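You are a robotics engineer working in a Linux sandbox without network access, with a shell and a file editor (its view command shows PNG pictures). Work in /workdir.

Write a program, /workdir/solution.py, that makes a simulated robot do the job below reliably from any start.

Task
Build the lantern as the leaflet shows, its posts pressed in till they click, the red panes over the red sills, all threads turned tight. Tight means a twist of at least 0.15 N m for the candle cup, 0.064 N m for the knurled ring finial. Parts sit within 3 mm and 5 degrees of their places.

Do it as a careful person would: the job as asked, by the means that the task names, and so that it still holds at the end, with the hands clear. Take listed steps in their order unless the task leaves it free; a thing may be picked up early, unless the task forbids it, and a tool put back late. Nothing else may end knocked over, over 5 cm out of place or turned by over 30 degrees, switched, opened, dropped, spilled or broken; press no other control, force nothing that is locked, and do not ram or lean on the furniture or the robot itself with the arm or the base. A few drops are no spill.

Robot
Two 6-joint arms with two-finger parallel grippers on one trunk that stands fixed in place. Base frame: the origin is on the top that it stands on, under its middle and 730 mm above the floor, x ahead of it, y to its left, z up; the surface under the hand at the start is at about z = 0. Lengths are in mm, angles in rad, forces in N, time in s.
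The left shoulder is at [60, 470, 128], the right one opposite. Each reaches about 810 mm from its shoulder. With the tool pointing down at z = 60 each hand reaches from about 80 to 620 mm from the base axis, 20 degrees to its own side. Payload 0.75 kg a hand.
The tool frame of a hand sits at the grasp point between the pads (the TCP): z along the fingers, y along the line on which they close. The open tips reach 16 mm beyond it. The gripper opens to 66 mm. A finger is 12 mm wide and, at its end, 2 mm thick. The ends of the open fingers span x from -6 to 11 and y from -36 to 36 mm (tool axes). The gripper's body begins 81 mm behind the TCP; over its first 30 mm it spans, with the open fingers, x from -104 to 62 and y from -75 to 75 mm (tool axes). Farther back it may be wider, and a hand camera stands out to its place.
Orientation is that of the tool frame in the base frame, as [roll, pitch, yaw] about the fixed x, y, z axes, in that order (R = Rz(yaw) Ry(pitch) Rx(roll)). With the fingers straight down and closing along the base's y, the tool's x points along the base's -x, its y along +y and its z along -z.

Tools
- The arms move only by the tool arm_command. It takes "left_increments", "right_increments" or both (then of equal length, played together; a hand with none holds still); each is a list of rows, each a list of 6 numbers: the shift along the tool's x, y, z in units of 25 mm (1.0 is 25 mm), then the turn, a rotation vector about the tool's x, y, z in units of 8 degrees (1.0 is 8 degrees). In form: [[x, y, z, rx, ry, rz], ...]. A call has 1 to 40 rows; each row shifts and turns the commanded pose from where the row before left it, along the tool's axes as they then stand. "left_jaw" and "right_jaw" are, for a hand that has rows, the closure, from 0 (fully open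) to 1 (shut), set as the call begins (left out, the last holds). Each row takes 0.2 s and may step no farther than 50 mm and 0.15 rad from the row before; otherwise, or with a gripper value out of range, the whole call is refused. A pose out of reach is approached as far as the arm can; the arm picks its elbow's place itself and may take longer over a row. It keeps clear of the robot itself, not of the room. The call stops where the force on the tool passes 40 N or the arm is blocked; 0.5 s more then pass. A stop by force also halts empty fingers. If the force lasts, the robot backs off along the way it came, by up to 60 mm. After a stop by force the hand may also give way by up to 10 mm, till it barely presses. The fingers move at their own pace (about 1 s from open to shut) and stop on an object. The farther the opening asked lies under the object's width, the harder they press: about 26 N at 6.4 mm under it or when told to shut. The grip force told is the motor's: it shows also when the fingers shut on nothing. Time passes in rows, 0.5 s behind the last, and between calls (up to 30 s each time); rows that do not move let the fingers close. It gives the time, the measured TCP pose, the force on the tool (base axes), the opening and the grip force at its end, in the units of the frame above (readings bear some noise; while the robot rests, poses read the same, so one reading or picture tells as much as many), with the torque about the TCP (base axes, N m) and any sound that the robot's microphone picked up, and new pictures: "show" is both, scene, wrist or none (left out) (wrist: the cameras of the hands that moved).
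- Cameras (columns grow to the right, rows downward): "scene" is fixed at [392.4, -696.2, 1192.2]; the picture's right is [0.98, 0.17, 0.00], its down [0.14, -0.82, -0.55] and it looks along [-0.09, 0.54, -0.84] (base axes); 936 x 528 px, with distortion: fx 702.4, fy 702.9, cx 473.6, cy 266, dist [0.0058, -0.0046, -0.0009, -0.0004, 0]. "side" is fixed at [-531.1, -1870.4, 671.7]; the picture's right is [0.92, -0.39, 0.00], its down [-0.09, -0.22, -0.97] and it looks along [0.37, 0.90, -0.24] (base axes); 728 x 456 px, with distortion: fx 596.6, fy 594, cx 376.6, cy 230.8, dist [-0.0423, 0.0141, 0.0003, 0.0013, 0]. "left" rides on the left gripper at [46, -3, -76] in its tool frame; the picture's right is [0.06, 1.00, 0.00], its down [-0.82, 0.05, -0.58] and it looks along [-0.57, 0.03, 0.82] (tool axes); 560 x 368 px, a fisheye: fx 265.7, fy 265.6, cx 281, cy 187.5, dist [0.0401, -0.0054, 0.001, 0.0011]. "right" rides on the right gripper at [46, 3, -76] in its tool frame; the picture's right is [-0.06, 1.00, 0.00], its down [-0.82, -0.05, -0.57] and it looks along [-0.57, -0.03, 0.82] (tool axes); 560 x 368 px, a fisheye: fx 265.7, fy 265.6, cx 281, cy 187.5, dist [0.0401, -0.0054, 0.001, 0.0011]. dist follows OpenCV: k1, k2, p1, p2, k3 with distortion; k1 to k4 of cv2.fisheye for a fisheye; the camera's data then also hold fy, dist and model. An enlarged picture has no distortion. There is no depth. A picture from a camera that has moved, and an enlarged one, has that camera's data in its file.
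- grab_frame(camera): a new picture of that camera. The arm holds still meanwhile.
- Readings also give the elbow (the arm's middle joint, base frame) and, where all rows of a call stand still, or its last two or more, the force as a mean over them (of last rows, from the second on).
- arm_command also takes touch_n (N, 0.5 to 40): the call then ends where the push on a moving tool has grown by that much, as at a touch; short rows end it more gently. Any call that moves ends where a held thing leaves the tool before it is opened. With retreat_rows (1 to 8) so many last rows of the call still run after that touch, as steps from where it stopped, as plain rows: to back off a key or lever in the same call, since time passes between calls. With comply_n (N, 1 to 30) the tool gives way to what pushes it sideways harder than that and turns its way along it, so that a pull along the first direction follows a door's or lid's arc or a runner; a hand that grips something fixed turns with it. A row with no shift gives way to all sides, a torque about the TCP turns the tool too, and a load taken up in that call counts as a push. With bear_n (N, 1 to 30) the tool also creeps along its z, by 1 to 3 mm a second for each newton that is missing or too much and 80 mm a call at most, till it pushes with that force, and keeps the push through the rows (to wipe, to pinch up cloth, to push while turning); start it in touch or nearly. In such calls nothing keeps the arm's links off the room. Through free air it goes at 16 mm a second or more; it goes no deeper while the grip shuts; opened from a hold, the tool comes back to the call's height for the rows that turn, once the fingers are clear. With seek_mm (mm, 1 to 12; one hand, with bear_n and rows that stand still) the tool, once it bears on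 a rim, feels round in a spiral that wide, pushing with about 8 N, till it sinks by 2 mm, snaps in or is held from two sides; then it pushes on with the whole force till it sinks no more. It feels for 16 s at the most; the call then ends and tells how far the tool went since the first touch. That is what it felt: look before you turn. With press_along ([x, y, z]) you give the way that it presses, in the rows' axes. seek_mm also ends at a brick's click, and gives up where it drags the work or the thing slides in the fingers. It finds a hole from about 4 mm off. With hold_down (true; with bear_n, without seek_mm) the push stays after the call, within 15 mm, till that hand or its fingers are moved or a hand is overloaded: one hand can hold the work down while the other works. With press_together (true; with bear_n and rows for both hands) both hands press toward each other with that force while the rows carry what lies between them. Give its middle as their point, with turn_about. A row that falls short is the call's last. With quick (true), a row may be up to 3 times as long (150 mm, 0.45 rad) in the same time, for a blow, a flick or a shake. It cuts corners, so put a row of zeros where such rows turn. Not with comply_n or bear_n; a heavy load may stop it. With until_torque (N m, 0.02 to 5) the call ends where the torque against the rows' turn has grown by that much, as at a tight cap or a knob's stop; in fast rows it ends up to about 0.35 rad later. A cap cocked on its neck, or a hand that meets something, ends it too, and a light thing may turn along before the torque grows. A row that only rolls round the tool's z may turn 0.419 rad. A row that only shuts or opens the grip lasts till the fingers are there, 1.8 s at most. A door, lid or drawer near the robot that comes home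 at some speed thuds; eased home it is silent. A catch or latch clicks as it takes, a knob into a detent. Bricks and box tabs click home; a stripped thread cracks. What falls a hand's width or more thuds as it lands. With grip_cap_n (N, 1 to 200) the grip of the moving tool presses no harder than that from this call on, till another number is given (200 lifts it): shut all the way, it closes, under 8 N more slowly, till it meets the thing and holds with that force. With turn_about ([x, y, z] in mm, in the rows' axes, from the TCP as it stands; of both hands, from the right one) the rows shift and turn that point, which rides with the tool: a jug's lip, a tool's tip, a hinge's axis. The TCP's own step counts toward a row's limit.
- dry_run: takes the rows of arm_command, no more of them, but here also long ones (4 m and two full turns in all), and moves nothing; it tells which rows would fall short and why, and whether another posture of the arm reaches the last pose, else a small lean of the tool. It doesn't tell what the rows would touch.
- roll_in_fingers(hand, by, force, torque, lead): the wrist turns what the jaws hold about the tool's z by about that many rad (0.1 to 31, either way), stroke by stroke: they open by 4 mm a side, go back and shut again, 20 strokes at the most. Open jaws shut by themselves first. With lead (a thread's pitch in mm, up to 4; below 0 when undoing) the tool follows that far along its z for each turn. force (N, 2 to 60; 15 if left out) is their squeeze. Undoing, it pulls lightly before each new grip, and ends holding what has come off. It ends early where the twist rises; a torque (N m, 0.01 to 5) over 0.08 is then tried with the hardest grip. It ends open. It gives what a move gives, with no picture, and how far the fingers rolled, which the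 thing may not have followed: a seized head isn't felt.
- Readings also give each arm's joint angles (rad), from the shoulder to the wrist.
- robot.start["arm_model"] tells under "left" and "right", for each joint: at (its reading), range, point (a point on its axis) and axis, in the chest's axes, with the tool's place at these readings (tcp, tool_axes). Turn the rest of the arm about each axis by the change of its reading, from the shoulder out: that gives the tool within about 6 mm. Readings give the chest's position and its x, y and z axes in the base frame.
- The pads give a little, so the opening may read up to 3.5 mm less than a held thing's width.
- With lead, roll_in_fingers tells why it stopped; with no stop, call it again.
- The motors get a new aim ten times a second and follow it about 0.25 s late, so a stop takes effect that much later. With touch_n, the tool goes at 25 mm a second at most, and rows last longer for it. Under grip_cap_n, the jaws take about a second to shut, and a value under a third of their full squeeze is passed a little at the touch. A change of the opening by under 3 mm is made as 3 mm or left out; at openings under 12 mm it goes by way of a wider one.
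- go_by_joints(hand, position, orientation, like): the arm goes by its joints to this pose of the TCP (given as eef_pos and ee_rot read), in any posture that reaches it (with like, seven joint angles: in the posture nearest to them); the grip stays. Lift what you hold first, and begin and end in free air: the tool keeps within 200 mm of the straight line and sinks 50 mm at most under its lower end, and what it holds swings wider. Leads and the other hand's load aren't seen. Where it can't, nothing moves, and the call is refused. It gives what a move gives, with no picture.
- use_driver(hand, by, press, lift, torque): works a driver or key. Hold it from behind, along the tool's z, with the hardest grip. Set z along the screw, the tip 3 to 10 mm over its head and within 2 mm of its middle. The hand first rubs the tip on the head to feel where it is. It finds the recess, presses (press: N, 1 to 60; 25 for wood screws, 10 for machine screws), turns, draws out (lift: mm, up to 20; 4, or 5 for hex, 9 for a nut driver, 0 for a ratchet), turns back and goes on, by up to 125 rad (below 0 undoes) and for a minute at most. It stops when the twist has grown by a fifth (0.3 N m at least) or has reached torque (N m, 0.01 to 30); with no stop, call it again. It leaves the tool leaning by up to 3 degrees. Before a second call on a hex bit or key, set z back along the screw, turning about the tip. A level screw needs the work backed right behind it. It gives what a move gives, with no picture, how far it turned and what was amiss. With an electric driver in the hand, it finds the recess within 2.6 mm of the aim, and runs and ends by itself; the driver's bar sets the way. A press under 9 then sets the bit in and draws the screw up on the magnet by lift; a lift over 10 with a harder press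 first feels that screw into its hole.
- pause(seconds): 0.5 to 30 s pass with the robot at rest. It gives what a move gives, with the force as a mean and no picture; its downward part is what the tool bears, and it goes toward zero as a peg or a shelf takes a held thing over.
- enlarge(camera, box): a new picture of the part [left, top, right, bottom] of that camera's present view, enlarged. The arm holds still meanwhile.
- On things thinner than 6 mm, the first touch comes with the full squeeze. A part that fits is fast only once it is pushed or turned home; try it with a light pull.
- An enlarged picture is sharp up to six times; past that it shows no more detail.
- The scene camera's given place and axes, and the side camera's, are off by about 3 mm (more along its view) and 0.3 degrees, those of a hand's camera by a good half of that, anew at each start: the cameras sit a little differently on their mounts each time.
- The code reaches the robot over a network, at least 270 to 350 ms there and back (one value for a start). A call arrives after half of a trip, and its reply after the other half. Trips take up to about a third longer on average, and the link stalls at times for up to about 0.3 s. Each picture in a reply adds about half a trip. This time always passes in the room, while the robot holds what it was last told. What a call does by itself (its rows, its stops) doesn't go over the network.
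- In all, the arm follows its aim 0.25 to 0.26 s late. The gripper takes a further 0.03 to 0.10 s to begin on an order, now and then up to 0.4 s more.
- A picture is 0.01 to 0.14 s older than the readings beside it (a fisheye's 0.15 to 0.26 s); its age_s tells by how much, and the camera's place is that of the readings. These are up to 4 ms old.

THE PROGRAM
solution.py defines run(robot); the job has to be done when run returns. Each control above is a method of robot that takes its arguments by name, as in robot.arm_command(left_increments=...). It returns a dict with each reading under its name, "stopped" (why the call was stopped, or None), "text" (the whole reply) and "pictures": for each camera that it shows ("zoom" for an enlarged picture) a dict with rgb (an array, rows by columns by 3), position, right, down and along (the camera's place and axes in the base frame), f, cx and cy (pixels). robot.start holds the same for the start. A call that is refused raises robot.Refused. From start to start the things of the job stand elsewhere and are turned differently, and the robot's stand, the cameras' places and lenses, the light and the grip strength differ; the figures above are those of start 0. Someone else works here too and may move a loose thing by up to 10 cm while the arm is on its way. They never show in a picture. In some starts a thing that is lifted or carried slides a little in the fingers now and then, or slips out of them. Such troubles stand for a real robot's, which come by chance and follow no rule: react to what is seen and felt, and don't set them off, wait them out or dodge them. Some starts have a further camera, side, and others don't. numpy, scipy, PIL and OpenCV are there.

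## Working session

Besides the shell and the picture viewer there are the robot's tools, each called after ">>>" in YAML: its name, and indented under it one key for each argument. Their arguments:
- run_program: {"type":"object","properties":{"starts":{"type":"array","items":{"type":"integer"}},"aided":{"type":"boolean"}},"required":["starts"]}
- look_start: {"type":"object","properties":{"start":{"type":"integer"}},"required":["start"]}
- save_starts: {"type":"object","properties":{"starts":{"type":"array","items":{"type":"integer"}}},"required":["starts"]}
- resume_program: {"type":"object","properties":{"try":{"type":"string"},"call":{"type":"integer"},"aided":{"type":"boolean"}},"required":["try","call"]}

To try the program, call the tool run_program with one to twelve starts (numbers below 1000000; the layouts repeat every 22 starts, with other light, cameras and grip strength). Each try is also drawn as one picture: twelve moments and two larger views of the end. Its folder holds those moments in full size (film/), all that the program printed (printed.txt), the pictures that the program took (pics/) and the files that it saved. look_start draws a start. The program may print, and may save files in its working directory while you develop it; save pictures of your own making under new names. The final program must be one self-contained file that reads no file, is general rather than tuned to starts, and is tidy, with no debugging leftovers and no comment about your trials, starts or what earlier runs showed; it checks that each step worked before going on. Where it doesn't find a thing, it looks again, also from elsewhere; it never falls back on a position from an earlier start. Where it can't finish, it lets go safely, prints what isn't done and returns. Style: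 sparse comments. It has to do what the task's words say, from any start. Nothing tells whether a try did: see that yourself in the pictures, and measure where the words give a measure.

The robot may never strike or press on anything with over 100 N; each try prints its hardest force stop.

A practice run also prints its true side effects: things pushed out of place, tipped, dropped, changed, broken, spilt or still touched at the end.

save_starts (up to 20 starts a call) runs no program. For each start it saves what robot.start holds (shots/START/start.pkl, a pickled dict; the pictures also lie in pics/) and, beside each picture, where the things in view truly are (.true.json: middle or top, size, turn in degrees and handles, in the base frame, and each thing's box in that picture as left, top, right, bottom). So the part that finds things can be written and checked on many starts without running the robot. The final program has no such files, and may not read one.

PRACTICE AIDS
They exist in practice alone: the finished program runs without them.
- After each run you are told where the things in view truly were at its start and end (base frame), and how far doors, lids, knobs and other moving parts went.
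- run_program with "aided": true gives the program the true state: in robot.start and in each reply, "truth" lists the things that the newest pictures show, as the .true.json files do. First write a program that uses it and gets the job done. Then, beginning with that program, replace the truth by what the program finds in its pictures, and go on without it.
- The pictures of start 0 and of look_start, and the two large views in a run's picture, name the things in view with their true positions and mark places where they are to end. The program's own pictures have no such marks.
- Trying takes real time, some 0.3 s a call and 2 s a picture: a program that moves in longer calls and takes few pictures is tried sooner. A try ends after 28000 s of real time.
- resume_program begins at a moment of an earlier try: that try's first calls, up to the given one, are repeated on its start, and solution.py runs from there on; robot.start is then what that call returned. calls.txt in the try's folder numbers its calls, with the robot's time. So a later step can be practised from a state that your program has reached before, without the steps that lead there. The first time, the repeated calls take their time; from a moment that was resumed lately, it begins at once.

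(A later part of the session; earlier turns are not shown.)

```bash
cd /workdir && wc -l src/*.py && cat src/a_core.py src/b_view.py src/c_fit.py
```

```text
  101 src/a_core.py
   64 src/b_view.py
  274 src/c_fit.py
  144 src/d_parts.py
  269 src/e_arm.py
   50 src/f_kinds.py
  242 src/g_bench.py
  113 src/h_find.py
  287 src/i_hands.py
  398 src/j_job.py
 1942 total
from contextlib import suppress
from functools import lru_cache

import cv2
import numpy as np
from scipy.spatial import ConvexHull
from scipy.spatial.transform import Rotation

DEG = np.pi / 180
EX, EY, EZ = np.eye(3)


class Trouble(Exception):
    """A step did not go as planned."""


# ---------------------------------------------------------------- geometry

def norm(v):
    return np.linalg.norm(v, axis=-1)


def unit(v):
    return np.asarray(v, float) / np.maximum(norm(v), 1e-12)[..., None]


def rot(v):
    v = np.array(v, float)
    return Rotation.from_rotvec(v.reshape(-1, 3)).as_matrix().reshape(v.shape + (3,))


def rotvec(R):
    return Rotation.from_matrix(np.array(R).reshape(-1, 3, 3)).as_rotvec().reshape(R.shape[:-1])


def rx(a):
    return rot(np.multiply.outer(a, EX))


def ry(a):
    return rot(np.multiply.outer(a, EY))


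def rz(a):
    return rot(np.multiply.outer(a, EZ))


def pose(R=np.eye(3), p=(0, 0, 0)):
    T = np.zeros(np.broadcast_shapes(np.shape(R)[:-2], np.shape(p)[:-1]) + (4, 4))
    T[..., :3, :3], T[..., :3, 3], T[..., 3, 3] = R, p, 1
    return T


def shift(p):
    return pose(p=p)


def inv(T):
    R = T[..., :3, :3].swapaxes(-1, -2)
    return pose(R, -(R @ T[..., :3, 3:])[..., 0])


def apply(T, P):
    """Points P carried by pose T; many poses give one set of points each."""
    P = np.asarray(P, float)
    return P @ T[..., :3, :3].swapaxes(-1, -2) + (T[..., None, :3, 3] if P.ndim > 1 else T[..., :3, 3])


def gap(A, B):
    """Shift and turn, in base axes, that take pose A to pose B."""
    turn = rotvec(B[..., :3, :3] @ A[..., :3, :3].swapaxes(-1, -2))
    return np.concatenate([B[..., :3, 3] - A[..., :3, 3], turn], -1)


def moved(T, d):
    return pose(rot(d[..., 3:]) @ T[..., :3, :3], T[..., :3, 3] + d[..., :3])


def wrap(a, period=2 * np.pi):
    return (a + period / 2) % period - period / 2


def heading(v):
    return np.arctan2(v[..., 1], v[..., 0])


def polar(r, a, z=0.0):
    return np.stack(np.broadcast_arrays(r * np.cos(a), r * np.sin(a), z), -1).astype(float)


def around(n):
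    return np.arange(n) * 2 * np.pi / n


def grid(*axes):
    return np.stack(np.meshgrid(*axes, indexing='ij'), -1).reshape(-1, len(axes)).astype(float)


def down(yaw=0.0, lean=0.0):
    """Tool axes with the fingers down; the camera looks toward yaw, and lean tips the fingers that way."""
    return rz(yaw) @ ry(np.pi - lean)


# ---------------------------------------------------------------- pictures

class View:
    """One picture and its camera; T is the camera's pose in the base frame."""

    def __init__(self, data):
        self.rgb = data['rgb']
        self.size = np.array(self.rgb.shape[1::-1])
        self.f = np.array([data['f'], data.get('fy', data['f'])])
        self.c = np.array([data['cx'], data['cy']])
        self.kind, self.dist = data.get('model'), np.array(data.get('dist', ()), float)
        axes = np.array([data['right'], data['down'], data['along']], float).T
        self.T = pose(rot(rotvec(axes)), data['position'])
        self.blockers = []

    def pixels(self, C):
        z = np.maximum(C[..., 2:], 1e-3)
        xy = C[..., :2] / z
        if self.kind == 'fisheye':
            r = np.maximum(np.linalg.norm(C[..., :2], axis=-1, keepdims=True), 1e-9)
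            t = np.minimum(np.arctan2(r, C[..., 2:]), 1.7)
            xy = C[..., :2] / r * t * np.polyval(np.r_[self.dist[::-1], 1], t * t)
        elif self.kind:
            k1, k2, p1, p2, k3 = self.dist
            x, y = np.moveaxis(np.clip(xy, -1.3, 1.3), -1, 0)
            r2 = x * x + y * y
            g = r2 * (k1 + r2 * (k2 + r2 * k3))
            xy = xy + np.stack([x * g + 2 * p1 * x * y + p2 * (r2 + 2 * x * x),
                                y * g + 2 * p2 * x * y + p1 * (r2 + 2 * y * y)], -1)
        return xy * self.f + self.c

    def project(self, P):
        return self.pixels(apply(inv(self.T), P))

    def rays(self, uv):
        uv = np.asarray(uv, float)
        flat = uv.reshape(-1, 1, 2)
        K = np.array([[self.f[0], 0, self.c[0]], [0, self.f[1], self.c[1]], [0, 0, 1]])
        if self.kind == 'fisheye':
            xy = cv2.fisheye.undistortPoints(flat, K, self.dist)
        else:
            xy = cv2.undistortPoints(flat, K, self.dist if self.kind else None)
        d = np.c_[xy.reshape(-1, 2), np.ones(len(flat))] @ self.T[:3, :3].T
        return unit(d).reshape(uv.shape[:-1] + (3,))

    def on_plane(self, uv, z):
        d = self.rays(uv)
        return self.T[:3, 3] + d * ((z - self.T[2, 3]) / d[..., 2:])

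    def inside(self, uv, margin=0):
        return ((uv >= margin) & (uv <= self.size - 1 - margin)).all(-1)

    def scale(self, p):
        """Pixels to the millimetre at point p."""
        C = apply(inv(self.T), p)
        return self.f[0] / max(np.linalg.norm(C) if self.kind == 'fisheye' else C[2], 1)

    def box(self, points, margin=4):
        uv = self.project(points)
        lo = np.clip(uv.min(0) - margin, 0, self.size - 24)
        hi = np.clip(uv.max(0) + margin, lo + 24, self.size)
        return [int(v) for v in np.r_[lo, hi]]


# ---------------------------------------------------------------- edge models

def polygon(r, n, z=0.0, turn=0.0, at=(0, 0, 0)):
    return polar(r, turn + around(n), z) + at


def rectangle(x, y, z=0.0):
    return np.array([[x, y, z], [-x, y, z], [-x, -y, z], [x, -y, z]], float)


class Shape:
    """Edges that show in pictures, round walls that show as outlines, and convex solids that hide things."""

    def __init__(self):
        self.lines, self.walls, self.tubes, self.solids = [], [], [], []

    def line(self, a, b, weight=1.0):
        self.lines.append(np.r_[a, b, weight])

    def loop(self, points, weight=1.0):
        for a, b in zip(points, np.roll(points, -1, 0)):
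            self.line(a, b, weight)

    def circle(self, r, z, weight=1.0, at=(0, 0, 0)):
        self.loop(polygon(r * 1.002, 40, z, at=at), weight)

    def solid(self, points):
        self.solids.append(ConvexHull(points))

    def prism(self, low, high, top=1.0, sides=1.0, foot=0.0):
        self.solid(np.vstack([low, high]))
        for points, weight in ((high, top), (low, foot)):
            if weight:
                self.loop(points, weight)
        for a, b in zip(low, high) if sides else ():
            self.line(a, b, sides)

    def wall(self, profile, weight=1.0, solid=True, at=(0, 0, 0)):
        """A smooth round wall through the points (r, z), about an axis along z."""
        r, z = np.array(profile, float).T
        slope = np.gradient(r, z)
        for i in range(len(r) - 1 if weight else 0):
            self.walls.append([r[i], z[i], slope[i], r[i + 1], z[i + 1], slope[i + 1], weight, at[0], at[1]])
        if solid:
            self.solid(np.vstack([polygon(a, 14, b, at=at) for a, b in profile]))

    def tube(self, points, r, weight=1.0):
        self.tubes += [np.r_[a, b, weight, r] for a, b in zip(points[:-1], points[1:])]

    def done(self, spacing=8):
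        self.lines, self.walls = np.reshape(self.lines, (-1, 7)), np.reshape(self.walls, (-1, 9))
        self.tubes = np.reshape(self.tubes, (-1, 8))
        planes = [h.equations[np.unique(h.equations.round(3) + 0.0, axis=0, return_index=True)[1]] for h in self.solids]
        self.planes = np.vstack(planes).astype(np.float32)
        self.starts = np.cumsum([0] + [len(p) for p in planes[:-1]])
        self.corners = np.vstack([h.points[h.vertices] for h in self.solids])
        self.low, self.high = self.corners.min(0), self.corners.max(0)
        self.middle = (self.low + self.high) / 2
        P = np.vstack([np.linspace(a, np.linspace(b, c, int(2 * norm(c - b) / spacing) + 2),
                                   int(2 * max(norm(b - a), norm(c - a)) / spacing) + 2).reshape(-1, 3)
                       for h in self.solids for a, b, c in h.points[h.simplices]])
        P = P[np.argsort(-norm(P - self.middle))]
        self.points = P[np.unique(np.round(P / spacing), axis=0, return_index=True)[1]]
        return self

    def distance(self, P, cap):
        """How far each point lies outside, as far as that is less than cap."""
        d = np.maximum(self.low - P, P - self.high).max(1)
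        near = d < cap
        heights = P[near].astype(np.float32) @ self.planes[:, :3].T + self.planes[:, 3]
        d[near] = np.maximum(np.maximum.reduceat(heights, self.starts, 1).min(1), d[near])
        return d

    def segments(self, eye):
        r0, z0, s0, r1, z1, s1, weight, x, y = self.walls.T
        ex, ey, at = eye[0] - x, eye[1] - y, np.c_[x, y, 0 * x]
        c0, c1 = ((r + s * (eye[2] - z)) / np.maximum(np.hypot(ex, ey), 1e-6) for r, z, s in ((r0, z0, s0), (r1, z1, s1)))
        weight = weight * (np.maximum(np.abs(c0), np.abs(c1)) < 0.98)
        A, B = self.tubes[:, :3], self.tubes[:, 3:6]
        aside = unit(np.cross(B - A, eye - (A + B) / 2)) * self.tubes[:, 7:]
        out = [self.lines]
        for side in (-1, 1):
            a0, a1 = (np.arctan2(ey, ex) + side * np.arccos(np.clip(c, -1, 1)) for c in (c0, c1))
            out.append(np.c_[polar(r0, a0, z0) + at, polar(r1, a1, z1) + at, weight])
            out.append(np.c_[A + side * aside, B + side * aside, self.tubes[:, 6]])
        return np.vstack(out)

    def hides(self, eye, P, margin=-0.25):
        ray = np.where(np.abs(P - eye) < 1e-9, 1e-9, P - eye)
        a, b = (self.low - 3 - eye) / ray, (self.high + 3 - eye) / ray
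        hidden = np.maximum(np.minimum(a, b).max(1), 0) < np.minimum(np.maximum(a, b).min(1), 1)
        if hidden.any():
            near, far = (X.astype(np.float32) @ self.planes[:, :3].T + (self.planes[:, 3] - np.float32(margin))
                         for X in (P[hidden], eye))
            t = near / np.where(near == far, np.float32(1e-6), near - far)
            enter = np.maximum.reduceat(np.where(near > 0, np.where(far > 0, 2, t), 0), self.starts, 1)
            hidden[hidden] = (enter < np.minimum.reduceat(np.where(far > 0, t, 1), self.starts, 1)).any(1)
        return hidden


def outline(view, shape, T, others=(), step=5.0, bare=False):
    """Visible edge points of a shape at pose T: points, directions (both in base axes) and weights."""
    eye = view.T[:3, 3]
    S = shape.segments(apply(inv(T), eye))
    S = S[S[:, 6] > 0]
    A, B = apply(T, S[:, :3]), apply(T, S[:, 3:6])
    a, b = view.project(A), view.project(B)
    ends = np.r_[0, np.cumsum(np.minimum(np.linalg.norm(b - a, axis=1), 1500))]
    at = np.arange(0.5 * step, ends[-1], step)
    index = np.searchsorted(ends, at) - 1
    t = (at - ends[index]) / np.maximum(np.diff(ends)[index], 1e-9)
    D = (B - A)[index]
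    P, weight = A[index] + D * t[:, None], S[index, 6]
    keep = apply(inv(view.T), P)[:, 2] > 10
    blockers = [(shape, T, -0.25)] + [(s, U, -0.25) for s, U in others if s is not shape or U is not T]
    if not bare:
        keep &= view.inside(view.project(P), 4)
        blockers += [(s, view.T @ U, margin) for s, U, margin in view.blockers]
    for s, U, margin in blockers:
        if keep.any():
            R, p = U[:3, :3], U[:3, 3]
            keep[keep] = ~s.hides((eye - p) @ R, (P[keep] - p) @ R, margin)
    return P[keep], unit(D[keep]), weight[keep]


@lru_cache(3)
def smooth(view):
    return cv2.GaussianBlur(view.rgb.astype(np.float32), (0, 0), 0.7)


@lru_cache(8)
def edge_maps(view, spread):
    """How clearly, in per cent, an edge of each of 8 directions passes within some pixels of each pixel."""
    image = cv2.GaussianBlur(np.log(smooth(view) + 40), (0, 0), 0.7)
    gx, gy = (cv2.Sobel(image, cv2.CV_32F, i, 1 - i, scale=1 / 8) for i in (1, 0))
    xx, yy, xy = (cv2.GaussianBlur(np.einsum('ijk,ijk->ij', a, b), (0, 0), 0.8) for a, b in ((gx, gx), (gy, gy), (gx, gy)))
    size, angle = np.sqrt(np.hypot(xx - yy, 2 * xy)), np.arctan2(2 * xy, xx - yy)
    clear = 100 * size ** 2 / (size ** 2 + (0.03 + 2 * np.median(size)) ** 2)
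    disc = cv2.getStructuringElement(cv2.MORPH_ELLIPSE, (2 * int(spread * 0.6) + 1,) * 2)
    maps = np.empty((8,) + size.shape, np.int8)
    for k in range(8):
        aligned = clear * np.maximum(np.cos(angle - k * np.pi / 4), 0) ** 2
        maps[k] = np.rint(cv2.GaussianBlur(cv2.dilate(aligned, disc), (0, 0), 0.5 * spread))
    return maps - np.rint(0.7 * maps.mean(0)).astype(np.int8)


def normals(view, P, D):
    uv = view.project(P)
    along = unit(view.project(P + 0.2 * D) - uv)
    return uv, along, along[..., ::-1] * [-1, 1]


def match(view, P, D, weight, motions, spread):
    """Scores many rigid motions of a set of edge points."""
    maps = edge_maps(view, spread)
    normal = normals(view, P, D)[2]
    bins = np.round(np.arctan2(normal[:, 1], normal[:, 0]) * 8 / np.pi).astype(int) % 8
    M = (inv(view.T) @ motions).astype(np.float32)
    uv = view.pixels(np.einsum('hij,nj->hni', M[:, :3, :3], P.astype(np.float32), optimize=True) + M[:, None, :3, 3])
    u, v = np.moveaxis(np.clip(np.rint(uv), 0, view.size - 1).astype(int), -1, 0)
    return (maps[bins, v, u] * view.inside(uv, 2)) @ weight / 100


def edge_candidates(view, uv, along, normal, reach):
    """Offsets and clearness of the strongest edges across each model edge."""
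    d = np.arange(-reach - 2, reach + 3)
    across = uv[:, None] + normal[:, None] * d[:, None]
    profile = sum(cv2.remap(smooth(view), (across + s * along[:, None]).astype(np.float32), None,
                            cv2.INTER_CUBIC, borderMode=cv2.BORDER_REPLICATE) for s in range(-2, 3)) / 5
    g = np.linalg.norm(profile[:, 2:] - profile[:, :-2], axis=2) * 0.7 / (profile.mean((1, 2))[:, None] + 40)
    a, b, c = g[:, :-2], g[:, 1:-1], g[:, 2:]
    offset = d[2:-2] + np.clip(0.5 * (a - c) / np.minimum(a - 2 * b + c, -1e-9), -0.5, 0.5)
    floor = 0.02 + 2 * np.percentile(g, 30)
    clear = b * b / (b * b + floor ** 2) * (b >= a) * (b > c) * (0.4 + 0.6 * b / (b.max(1, keepdims=True) + 1e-9))
    best = np.argsort(-clear, 1)[:, :2 + reach // 3]
    return np.take_along_axis(offset, best, 1), np.take_along_axis(clear, best, 1)


def motion(frame, x):
    """Rigid motions from shifts and turns along a frame's axes."""
    return frame @ pose(rot(x[..., 3:]), x[..., :3]) @ inv(frame)


def covariance(sigma):
    return np.diag(np.square(sigma)) if np.ndim(sigma) == 1 else sigma


class Fit:
    """Moves a rigid group of things, [(shape, pose)], till its edges lie on those of one or two pictures.

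    sigma says how far it may be off along and about the axes of frame: six spreads, or their covariance.
    A second picture takes six more, for how far the group may stand from where the first one shows it."""

    def __init__(self, views, things, frame, sigma, others=(), search=True, effort=3):
        self.views, self.things, self.frame, self.others = views, things, frame, list(others)
        self.prior, self.random = np.linalg.inv(covariance(sigma)), np.random.default_rng(0)
        self.links = np.kron(np.tri(len(views)), np.eye(6)).reshape(len(views), 6, -1)
        self.x, self.info = np.zeros(len(self.prior)), 0 * self.prior
        self.score = self.proof = self.count = 0
        if search:
            self.search()
        for reach, width, rounds in ((14, 2.4, effort), (7, 1.4, effort // 2), (3, 0.8, 0)):
            self.refine(reach, width, rounds)
        self.M = motion(frame, self.links[-1] @ self.x)
        self.T = self.M @ things[0][1]
        self.cov = np.linalg.inv(self.info + self.prior)

    def samples(self, step, most):
        """For each picture: edge points, directions, weights, and pixels across each edge for each unit of motion."""
        R = self.frame[:3, :3]
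        for view, link in zip(self.views, self.links):
            x = link @ self.x
            things = [(s, motion(self.frame, x) @ T) for s, T in self.things]
            P, D, w = map(np.concatenate, zip(*[outline(view, s, T, things + self.others, step) for s, T in things]))
            if len(P) > 2:
                pick = self.random.permutation(len(P))[:most]
                P, D, w = P[pick], D[pick], w[pick]
                uv, _, normal = normals(view, P, D)
                g = np.stack([((view.project(P + 0.1 * e) - uv) * normal).sum(1) / 0.1 for e in np.eye(3)], 1)
                yield view, link, P, D, w, np.c_[g @ R, np.cross(P - self.frame[:3, 3] - R @ x[:3], g) @ R] @ link

    def scatter(self, X, cov, count):
        steps = self.random.normal(size=(count, len(cov))) @ np.linalg.cholesky(cov).T
        return np.vstack([X, X[self.random.integers(len(X), size=count)] + steps])

    def search(self):
        """Tries many motions at random, from coarse to fine."""
        sets = list(self.samples(6, 260 // len(self.views)))
        if not sets:
            return
        J = np.vstack([s[-1] for s in sets])
        H, total = J.T @ J / len(J), sum(s[-2].sum() for s in sets)
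        X, cov = self.x[None], 1.7 * np.linalg.inv(self.prior)
        spread = np.sqrt(np.trace(H @ cov))
        for tolerance in [t for t in (16, 10, 6, 4) if t < 0.6 * spread] + [2.5, 2.5]:
            X = self.scatter(X, cov, 1500)
            score = sum(match(v, P, D, w, motion(self.frame, X @ link.T), tolerance) for v, link, P, D, w, _ in sets)
            X = X[np.argsort(0.004 * (X @ self.prior * X).sum(1) - score / total)[:25]]
            cov = np.linalg.inv(H / (0.3 * tolerance) ** 2 + 4 * self.prior)
        self.x = X[0]

    def refine(self, reach, width, rounds):
        """Draws the edges to the nearest in the pictures; close parallel ones mislead, hence rounds of many starts."""
        rows = []
        for view, _, P, D, w, J in self.samples(5, 400 if rounds else 3000):
            uv, along, normal = normals(view, P, D)
            rows.append((J, w, heading(normal)) + edge_candidates(view, uv, along, normal, reach))
        if not rows:
            return
        J, w, slant, offset, clear = (np.concatenate(v).astype(np.float32) for v in zip(*rows))
        offset, clear, n = offset.T[:, None], clear.T[:, None], len(self.x)
        squares = (J[:, :, None] * J[:, None]).reshape(len(J), -1).astype(float)

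        def nearness(X, s):
            return clear * np.exp(np.maximum(np.float32(-0.5 / s ** 2) * (offset - np.float32(X - self.x) @ J.T) ** 2, -30))

        X = np.array([self.x, 0 * self.x] if rounds else [self.x])
        for turn in range(max(rounds, 1)):
            X = self.scatter(X, np.linalg.inv(J.T @ J / len(J) * ((4 + 2 * turn) / reach) ** 2 + self.prior), 60 * bool(rounds))
            for s in np.geomspace(width, 0.5 * width, 6):
                near = nearness(X, s)
                found = near.sum(0) + 1e-12
                k = w * found / (found + 0.12) / (12 * s * s)
                info = (k @ squares).reshape(-1, n, n)
                pull = (k * (near * offset).sum(0) / found) @ J - self.prior @ self.x
                X = self.x + np.linalg.solve(info + self.prior, pull[..., None])[..., 0]
            met = np.minimum(1.5 * nearness(X, 1.0).max(0), 1)
            order = np.unique(np.round((X @ self.prior * X).sum(1) - met @ w / 3, 1), return_index=True)[1]
            X, met, self.info = X[order[:6]], met[order[0]], info[order[0]]
        self.x, self.score, self.count = X[0], met @ w / w.sum(), len(w)
        sectors = w[:, None] * np.cos(slant[:, None] - around(6) / 2) ** 8
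        self.proof = (met @ sectors / (sectors.sum(0) + 2)).min()
```

```bash
cd /workdir && cat src/d_parts.py src/e_arm.py
```

```text
# ---------------------------------------------------------------- the kit's parts (mm)

BOARD_TOP = 10.0
POST_CIRCLE, SOCKET_FLOOR, SOCKET_TOP, SILL_TOP, STUD_TOP = 68.0, 8.0, 21.0, 24.0, 16.4
SILL_CIRCLE = POST_CIRCLE * np.cos(30 * DEG)
POST_FOOT, POST_LENGTH, POST_SHOULDER = 10.0, 125.0, 116.0
PANE_HALF, PANE_HEIGHT = 29.0, 100.0
DOME_PLATE, DOME_NECK, DOME_STUD = 7.0, 85.0, 93.0
CUP_FOOT, RING_SEAT, DOME_SEAT = 8.8, 126.0, 128.0
POST_HOLES = [(x, y) for y in (165, 225, 285) for x in (-50, -115)]
PANE_SLOTS = [(x, y) for y in (-200, -290) for x in (60, -15, -90)]
POST_RACK, PANE_RACK = (-82.5, 225, 57.5, 85, 12), (-15, -245, 95, 85, 20)


def board_shape():
    s = Shape()
    s.prism(rectangle(165, 410, -BOARD_TOP), rectangle(165, 410), 0.5, 0, 0.2)
    s.loop(rectangle(161, 406))
    for x, y, dx, dy, h in (POST_RACK, PANE_RACK):
        s.prism(rectangle(dx, dy) + [x, y, 0], rectangle(dx, dy, h) + [x, y, 0], 1, 0.5, 0.3)
    return s.done(500)


def base_shape():
    s = Shape()
    s.prism(polygon(89.5, 6), polygon(89.5, 6, 4), 1, 0, 0.4)
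    s.prism(polygon(83.2, 6, 4), polygon(83.2, 6, SOCKET_FLOOR), 0.4, 0, 0)
    for k in range(6):
        at = polar(POST_CIRCLE, k * 60 * DEG)
        corners = [polygon(r, 6, z, 30 * DEG, at) for r in (13.36, 8.24) for z in (SOCKET_FLOOR, SOCKET_TOP)]
        s.loop(corners[1])
        s.loop(corners[3], 1.5)
        for j in range(6):
            s.solid(np.vstack([c[[j - 1, j]] for c in corners]))
            s.line(corners[0][j], corners[1][j], 0.4)
        T = pose(rz((k * 60 + 30) * DEG)) @ shift(EX * SILL_CIRCLE)
        s.prism(apply(T, rectangle(4.85, 22.4, SOCKET_FLOOR)), apply(T, rectangle(4.85, 22.4, SILL_TOP)), 1, 0, 0)
    s.wall([(3, SOCKET_FLOOR), (3, STUD_TOP - 1)])
    s.circle(2, STUD_TOP)
    return s.done(500)


def post_shape():
    s = Shape()
    s.prism(polygon(7.9, 6, 0, 30 * DEG), polygon(7.9, 6, 12, 30 * DEG), 0, 0.5, 0.5)
    s.wall([(10.5, 12), (10.5, 13.5)], 0)
    s.circle(10.5, 13.5, 1.5)
    s.wall([(4.6, 13.5), (4.6, 110)], 0)
    s.wall([(3, POST_SHOULDER), (3, 121)])
    s.wall([(3, 121), (0.8, POST_LENGTH)])
    for k in range(6):
        T = pose(rz((k * 60 + 30) * DEG))

        def pair(x, y, z):
            return [apply(T @ pose(rz(-side * 30 * DEG)), [x, side * y, z]) for side in (-1, 1)]
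        low, high, top = pair(9.18, 1.56, 13.5), pair(9.18, 1.56, 109.6), pair(9.2, 2.95, POST_SHOULDER)
        ridge, tip = apply(T, [[9.67, 0, 13.5], [9.67, 0, POST_SHOULDER]]), apply(T, [5.9, 0, POST_SHOULDER])
        s.solid(np.vstack([low, high, top, ridge, tip, pair(4.6, 1.56, 13.5), pair(4.6, 1.56, 109.6)]))
        s.line(*ridge, 0.5)
        for a, b, c in zip(low, high, top):
            s.line(a, b)
            s.line(b, c)
        s.loop([ridge[1], top[0], tip, top[1]], 1.5)
    return s.done()


def pane_shape():
    s = Shape()
    s.prism(rectangle(1, PANE_HALF), rectangle(1, PANE_HALF, PANE_HEIGHT), 1, 1, 1)
    return s.done()


def ring_shape():
    s = Shape()
    for k in range(6):
        at = polar(POST_CIRCLE, k * 60 * DEG)
        s.wall([(9.8, 0), (9.8, 9)], 0.5, at=at)
        s.circle(3.75, 9, 2, at)
        T = pose(rz((k * 60 + 30) * DEG))
        s.solid(apply(T, [[x, y * x * 0.577, z] for x in (53.25, 64.6) for y in (-1, 1) for z in (0, 9)]))
        for z, weight in ((9, 1), (0, 0.4)):
            arc = polar(9.8, (k * 60 + np.linspace(-85, 85, 14)) * DEG, z) + at
            for a, b in zip(arc[:-1], arc[1:]):
                s.line(a, b, weight)
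            for x in (53.25, 64.6):
                s.line(apply(T, [x, -25, z]), apply(T, [x, 25, z]), weight)
    return s.done()


def dome_shape():
    s = Shape()
    s.prism(polygon(74, 6, DOME_PLATE), polygon(74, 6, 9.6), 1, 0, 0.7)
    s.wall([(47, 9.6), (49.6, 20), (51, 29), (47.7, 38), (41.3, 48), (27.2, 58), (14.3, 65.5)], 0.6)
    s.wall([(11.9, 68), (11.9, DOME_NECK)])
    s.wall([(3, DOME_NECK), (3, DOME_STUD - 1)])
    for r, z, weight in ((47.3, 9.6, 0.4), (38.85, 50.4, 0.6), (14.3, 65.5, 0.6), (11.9, 68, 0.6),
                         (11.9, DOME_NECK, 1.5), (2, DOME_STUD, 1.5)):
        s.circle(r, z, weight)
    return s.done()


def cup_shape():
    s = Shape()
    for r, z, weight in ((22.5, 30, 1.5), (20.1, 30, 1.5), (21.55, 12, 0.7), (11, 0, 0.4)):
        s.circle(r, z, weight)
    s.wall([(21.55, 12), (21.55, 28)], 0.7, solid=False)
    s.wall([(11, 0), (11, 12)], 0.5)
    s.wall([(21.55, 12), (21.55, 14)], 0)
    corners = [polygon(r, 12, z) for r in (21.7, 20.7) for z in (12, 30)]
    for j in range(12):
        s.solid(np.vstack([c[[j - 1, j]] for c in corners]))
    return s.done()


def candle_shape(body=1.0):
    s = Shape()
    s.wall([(18, 2), (18, 44.5)], body)
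    s.wall([(16, 0), (18, 2)], 0)
    s.wall([(18, 44.5), (16.5, 45.7)], 0)
    for r, z, weight in ((17.8, 45, 1), (18, 2, 0.5), (16, 0, 0.7)):
        s.circle(r, z, weight * body)
    s.tube([EZ * 46.5, EZ * 52], 0.7, 1 - body)
    return s.done()


def finial_shape(loop_weight=1.0):
    s = Shape()
    s.wall([(12.1, 0), (12.1, 13)])
    s.wall([(12.1, 13), (4, 16)], 0)
    for r, z in ((12.1, 0), (12.1, 13), (3.8, 0)):
        s.circle(r, z)
    a = np.linspace(-60, 240, 25) * DEG
    loop = np.c_[11.8 * np.cos(a), 0 * a, 27.9 + 11.8 * np.sin(a)]
    s.tube(loop, 2.4, loop_weight)
    for ends in zip(loop[:-3:3], loop[3::3]):
        s.solid(np.vstack([p + 1.6 * np.r_[np.eye(3), -np.eye(3)] for p in ends]))
    return s.done()


BOARD, BASE, POST, PANE, RING = board_shape(), base_shape(), post_shape(), pane_shape(), ring_shape()
DOME, CUP, CANDLE, FINIAL = dome_shape(), cup_shape(), candle_shape(), finial_shape()
WICK, KNURL = candle_shape(0), finial_shape(0)


# ---------------------------------------------------------------- the arms

JAW, FINGER_TIP, PAD = 66.0, 16.0, np.array([2.5, 0, 11.0])
JOINT_LOW = np.array([-2.6, -0.9, 0.3, -2.3, 0.25, -2.9])
JOINT_HIGH = np.array([2.6, 1.33, 2.65, 2.3, 2.1, 2.9])
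JOINT_PLAY = np.array([[0, 3], [-1, 13], [-3, 10], [0, 3], [0, 5], [0, 5]]) * 1e-3  # middle and half width
JOINT_JITTER = np.array([1.2, 2.5, 2.5, 2, 2.5, 3]) * 1e-3
JOINT_GIVE = 1 / np.array([100, 265, 260, 40, 120, 20]) * 1e-3  # rad per N mm
SUBSETS = grid(*[(0, 1)] * 6)


def finger_shape(side):
    s = Shape()
    cuts = [[(x, side * (0.075 * (FINGER_TIP - z) + y), z) for x in xs for y in (0, thick)] for z, xs, thick in (
        (FINGER_TIP, (-3.5, 8.5), 2), (-30, (-17, 18), 17), (-40, (-20, 21), 20), (-45, (-22, 26), 20),
        (-53, (-24, 27.5), 20), (-62, (-22, 22), 20), (-82, (-18, 20), 20))]
    s.solid(np.vstack(cuts[:3]))
    s.solid(np.vstack(cuts[2:]))
    return s.done()


def blocks_shape(spacing, *blocks):
    s = Shape()
    for block in blocks:
        s.solid(grid(*block) if len(block) == 3 else block)
    return s.done(spacing)


FINGERS = finger_shape(1), finger_shape(-1)
PALM = blocks_shape(18, ((-27, 27), (-78, 78), (-110, -79)), ((27, 63), (-12, 12), (-96, -66)),
                    ((-105, -27), (-32, 32), (-136, -81)), ((-36, 30), (-36, 36), (-232, -110)))
FOREARM = blocks_shape(40, ((-30, 30), (-42, 42), (-25, 300)))
UPPER_ARM = blocks_shape(45, np.vstack([rectangle(28, 38, 60), grid((-84, 30), (-40, 40), (265, 330))]))
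ARM_SHAPES = [UPPER_ARM, FOREARM, PALM, *FINGERS]


class Chain:
    """Kinematics of one arm: waist, shoulder, elbow and a wrist of three joints."""

    def __init__(self, model, chest):
        self.shoulder, elbow, wrist = apply(chest, np.array(model['point'])[[1, 3, 5]])
        self.upper, self.fore = norm(elbow - self.shoulder), norm(wrist - elbow)
        self.hand = norm(apply(chest, model['tcp']) - wrist)

    def frames(self, q):
        waist = rz(q[..., 0])
        upper = pose(waist @ ry(q[..., 1]), self.shoulder)
        fore = upper @ pose(ry(q[..., 2]), EZ * self.upper)
        wrist = pose(rz(q[..., 3]) @ ry(q[..., 4]) @ rz(q[..., 5]), EZ * self.fore)
        return upper, fore, fore @ wrist @ shift(EZ * self.hand)

    def fk(self, q):
        return self.frames(q)[2]

    def ik(self, T):
        d = T[..., :3, 3] - self.hand * T[..., :3, 2] - self.shoulder
        a, b, c = self.upper, self.fore, norm(d)
        bend = np.arccos(np.clip((c * c - a * a - b * b) / (2 * a * b), -1, 1))
        lift = np.arccos(d[..., 2] / c) - np.arctan2(b * np.sin(bend), a + b * np.cos(bend))
        W = (rz(heading(d)) @ ry(lift + bend)).swapaxes(-1, -2) @ T[..., :3, :3]
        return np.stack([heading(d), lift, bend, heading(W[..., 2]), np.arccos(np.clip(W[..., 2, 2], -1, 1)),
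                         np.arctan2(W[..., 2, 1], -W[..., 2, 0])], -1)

    def jacobian(self, q):
        return gap(self.fk(q), self.fk(q + 1e-5 * np.eye(6))).T / 1e-5


def within_limits(q, slack=0.0):
    return ((q > JOINT_LOW - slack) & (q < JOINT_HIGH + slack)).all(-1)


class Arm:
    """One arm. It learns where it truly is from its camera, and how far its joints trail their aims."""

    ERRORS = np.array([0.03, 0.015, 0.015, 0.05, 0.02, 0.06, 7, 7, 1.5, 2, 2, 2, 0.004, 0.004, 0.004])

    def __init__(self, robot, name, heard):
        self.robot, self.name, start = robot, name, robot.start
        self.chain = Chain(start['arm_model'][name], pose(np.array(start['chest axes']).T, start['chest position']))
        self.foot, self.heard = shift(self.chain.shoulder * [1, 1, 0]), heard
        self.read(start)
        self.aim, self.play, self.play_doubt = self.q.copy(), JOINT_PLAY.copy(), np.eye(2) * np.full((6, 1, 1), 0.003 ** 2)
        self.lens = View(start['pictures'][name])
        self.mount = inv(self.chain.fk(self.q)) @ self.lens.T
        self.held, self.hold, self.least_opening = None, None, 0.0
        self.forget()

    def forget(self):
        self.errors, self.doubt, self.sightings, self.bias = np.zeros(15), np.diag(self.ERRORS ** 2), [], np.eye(4)

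    def read(self, reply):
        self.reply = reply
        self.heard.update((reply.get('heard') or '').replace(',', ' ').split())
        T = pose(Rotation.from_euler('xyz', reply[self.name + '_ee_rot']).as_matrix(), reply[self.name + '_eef_pos'])
        self.q, self.opening = self.chain.ik(T), reply[self.name + '_grip_width']

    def frames(self, q=None):
        q = self.q if q is None else q
        return [self.bias @ shift(self.errors[6:9]) @ T for T in self.chain.frames(q + self.errors[:6])]

    def tool(self, q=None):
        return self.frames(q)[2]

    def solve(self, T):
        return self.chain.ik(inv(self.bias @ shift(self.errors[6:9])) @ T) - self.errors[:6]

    def parts(self, q=None, opening=None):
        upper, fore, tool = self.frames(q)
        half = EY * (self.opening if opening is None else opening) / 2
        return list(zip(ARM_SHAPES, (upper, fore, tool, tool @ shift(half), tool @ shift(-half))))

    def bulk(self, q=None):
        return self.parts(q) + ([(self.held.shape, self.tool(q) @ self.hold)] if self.held else [])

    def camera_on_tool(self):
        return pose(rot(self.errors[12:]), self.errors[9:12]) @ self.mount

    def camera_tool(self, q, errors):
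        """The tool's pose as it would follow from its camera's, for a set of errors."""
        T = shift(errors[..., 6:9]) @ self.chain.fk(q + errors[..., :6])
        return T @ pose(rot(errors[..., 12:]), errors[..., 9:12])

    def slopes(self, q):
        T = self.camera_tool(q, self.errors)
        nudged = self.camera_tool(q[..., None, :], self.errors + 1e-5 * np.eye(15))
        return T, gap(T[..., None, :, :], nudged).swapaxes(-1, -2) / 1e-5

    def spread(self):
        """How far the camera may be from where it is thought to be."""
        J = self.slopes(self.q)[1]
        return np.sqrt(np.diag(J @ self.doubt @ J.T) + np.repeat([1.2, 0.005], 3) ** 2)

    def learn(self, camera, info):
        """Takes in a measured pose of the camera."""
        cov = np.linalg.inv(info + np.diag(np.repeat([50, 0.3], 3) ** -2.0)) + np.diag(np.repeat([0.5, 0.002], 3) ** 2)
        alike = [s for s in self.sightings if np.abs(s[0] - self.q).max() < 0.08]
        self.sightings = [s for s in self.sightings if all(s is not a for a in alike[1:])]
        self.sightings.append((self.q, camera @ inv(self.mount), np.linalg.inv(cov)))
        q, seen, W = (np.array(v) for v in zip(*self.sightings))
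        for _ in range(4):
            T, J = self.slopes(q)
            e = gap(T, seen)
            trust = 1 / (1 + np.einsum('ni,nij,nj->n', e, W, e) / 30)
            JW = J.swapaxes(1, 2) @ W * trust[:, None, None]
            self.doubt = np.linalg.inv((JW @ J).sum(0) + np.diag(self.ERRORS ** -2))
            self.errors = self.errors + self.doubt @ ((JW @ e[..., None]).sum(0)[:, 0] - self.errors / self.ERRORS ** 2)
        self.bias = camera @ inv(self.camera_tool(self.q, self.errors) @ self.mount)

    def steps(self, path, pace):
        """A path of joint angles, from here on, cut into even steps of about pace millimetres."""
        path = np.vstack([self.q, path])
        fine = np.vstack([path[:1]] + [np.linspace(a, b, 9)[1:] for a, b in zip(path[:-1], path[1:])])
        T = self.chain.fk(fine)
        d = gap(T[:-1], T[1:])
        size = np.max([norm(d[:, :3]), 300 * norm(d[:, 3:]), 200 * np.abs(np.diff(fine, axis=0)).max(1)], 0)
        along = np.r_[0, np.cumsum(size + 1e-9)]
        at = np.linspace(0, along[-1], int(along[-1] / pace) + 2)
        return np.stack([np.interp(at, along, v) for v in fine.T], 1)

    def send(self, aims, jaw=None, **options):
        """Gives the arm a row of aims; tells whether it went through them all."""
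        aims = [*aims, aims[-1], aims[-1]]
        if jaw is not None:
            options[self.name + '_jaw'] = float(np.clip(1 - jaw / JAW, 0, 1))
        while aims:
            turn = self.chain.fk(np.array([self.aim, aims[0]]))
            d = gap(*turn)
            count = int(max(norm(d[:3]) / 45, norm(d[3:]) / 0.14)) + 1
            aims[:1] = np.linspace(self.aim, aims[0], count + 1)[1:]
            T = self.chain.fk(np.array([self.aim] + aims[:40]))
            D = inv(T[:-1]) @ T[1:]
            rows = np.c_[D[:, :3, 3] / 25, rotvec(D[:, :3, :3]) / (8 * DEG)]
            fits = (norm(rows[:, :3]) < 1.9) & (norm(rows[:, 3:]) * 8 * DEG < 0.145)
            count = len(rows) if fits.all() else int(np.argmin(fits))
            self.read(self.robot.arm_command(**{self.name + '_increments': rows[:count].tolist()}, **options))
            self.aim, aims = aims[count - 1], aims[count:]
            stopped = self.reply['stopped'] or 'out of reach' in self.reply['text']
            if stopped:
                self.aim = self.q.copy()
            if self.held and self.opening < self.least_opening:
                raise Trouble('the %s slipped' % self.held.name)
            if stopped:
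                return False
        return True

    def lead(self, q, way):
        """How far each aim has to lie ahead of its joint to move it one way (1) or the other (-1)."""
        reach = norm((self.chain.fk(q)[..., :3, 3] - self.chain.shoulder)[..., :2])
        weight = np.multiply.outer(np.maximum(reach - 280, 0), [0, 4e-5, 0, 0, 0, 0])
        return self.play[:, 0] - weight + way * (self.play[:, 1] + weight)

    def learn_play(self, before, way):
        gone = self.q - before
        miss = self.aim - self.q - self.lead(self.q, way)
        stuck = way * gone < 0.001
        miss = np.clip(miss + 0.002 * way * stuck, -0.03, 0.03)
        drift = np.minimum(0.0004 + 0.02 * np.abs(gone).max(), 0.005)
        P = self.play_doubt + np.diag([drift, 0.25 * drift]) ** 2
        h = np.c_[np.ones(6), way] * ((np.abs(way) == 1) & (~stuck | (way * miss > 0)))[:, None]
        Ph = np.einsum('jab,jb->ja', P, h)
        gain = Ph / ((Ph * h).sum(1) + JOINT_JITTER ** 2)[:, None]
        self.play = np.maximum(self.play + gain * miss[:, None], [-1, 0.001])
        self.play_doubt = P - gain[:, :, None] * Ph[:, None, :]

    def follow(self, path, pace=26, push=None, free=True, **options):
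        """Moves along a path of joint angles, each aim led by its joint's play; push is a force to end with."""
        Q, before, ways = self.steps(path, pace), self.q, [np.zeros(6)]
        for step in np.diff(Q, axis=0):
            ways.append(np.clip(ways[-1] + step / 0.002, -1, 1))
        aims = Q + self.lead(Q, np.array(ways[1:2] + ways[1:]))
        if push is not None:
            load = JOINT_GIVE * (push @ self.chain.jacobian(Q[-1])[:3])
            load += self.lead(Q[-1], np.clip(load / 0.004, -1, 1))
            aims = np.vstack([aims, np.linspace(aims[-1], Q[-1] + load, int(norm(push) / 3) + 2)[1:]])
        done = self.send(aims, **options)
        if done and free and push is None:
            self.learn_play(before, ways[-1])
        return done

    def nudge(self, change, learn=True):
        """Turns some joints a little, while the aims of the others rest within their play."""
        before, way = self.q, np.sign(change)
        taut = before + self.lead(before, 0.6 * way)
        done = self.send(np.linspace(taut, before + change + self.lead(before, way), int(np.abs(change).max() / 0.008) + 3))
        if done and learn:
            self.learn_play(before, way)
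        return done

    def settle(self, T, point=PAD, above=0.0, within=(0.7, 1.8, 0.7 * DEG), tries=7):
        """Creeps up on pose T, by as few joints as will do; within: across, in height, in angle at a point of the tool.

        With above, it stays that much higher, at a place from which the shoulder alone lowers it through T."""
        for attempt in range(tries + 1):
            here = self.tool() @ shift(point)
            J = gap(here, self.tool(self.q + 1e-5 * np.eye(6)) @ shift(point)).T / 1e-5
            W = np.diag(1 / np.repeat(within, (2, 1, 3)))
            e = gap(here, T @ shift(point))
            if above:
                W[:2, 2] = -J[:2, 1] / J[2, 1] / within[0]
                e = e + J[:, 1] / J[2, 1] * above
            A, e = W @ J * SUBSETS[:, None], W @ e
            changes = np.linalg.pinv(A) @ e * SUBSETS
            left = norm(np.einsum('sij,sj->si', A, changes) - e) ** 2 + 0.5 * ((A * JOINT_JITTER) ** 2).sum((1, 2))
            if np.abs(e).max() < 1 or left.argmin() == 0:
                return True
            if attempt == tries or not self.nudge(changes[left.argmin()]):
                return False

    def dip(self, depth):
        """Lowers the tool by the shoulder alone, so that it keeps its place across."""
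        return self.nudge(np.eye(6)[1] * depth / -self.chain.jacobian(self.q)[2, 1], learn=False)

    def line(self, T):
        """Joint angles along the straight way to pose T."""
        here = self.tool()
        d = gap(here, T)
        count = int(max(norm(d[:3]) / 10, norm(d[3:]) / 0.05)) + 1
        Q = self.solve(moved(here, np.linspace(0, 1, count + 1)[1:, None] * d))
        if not within_limits(Q, 0.12).all() or np.abs(np.diff(np.vstack([self.q, Q]), axis=0)).max() > 0.6:
            raise Trouble('the %s arm cannot reach there' % self.name)
        return Q

    def slide(self, T, pace=12, **options):
        return self.follow(self.line(T), pace, **options)

    def grip(self, opening, force=200):
        self.send([self.aim], jaw=opening, grip_cap_n=force)
```

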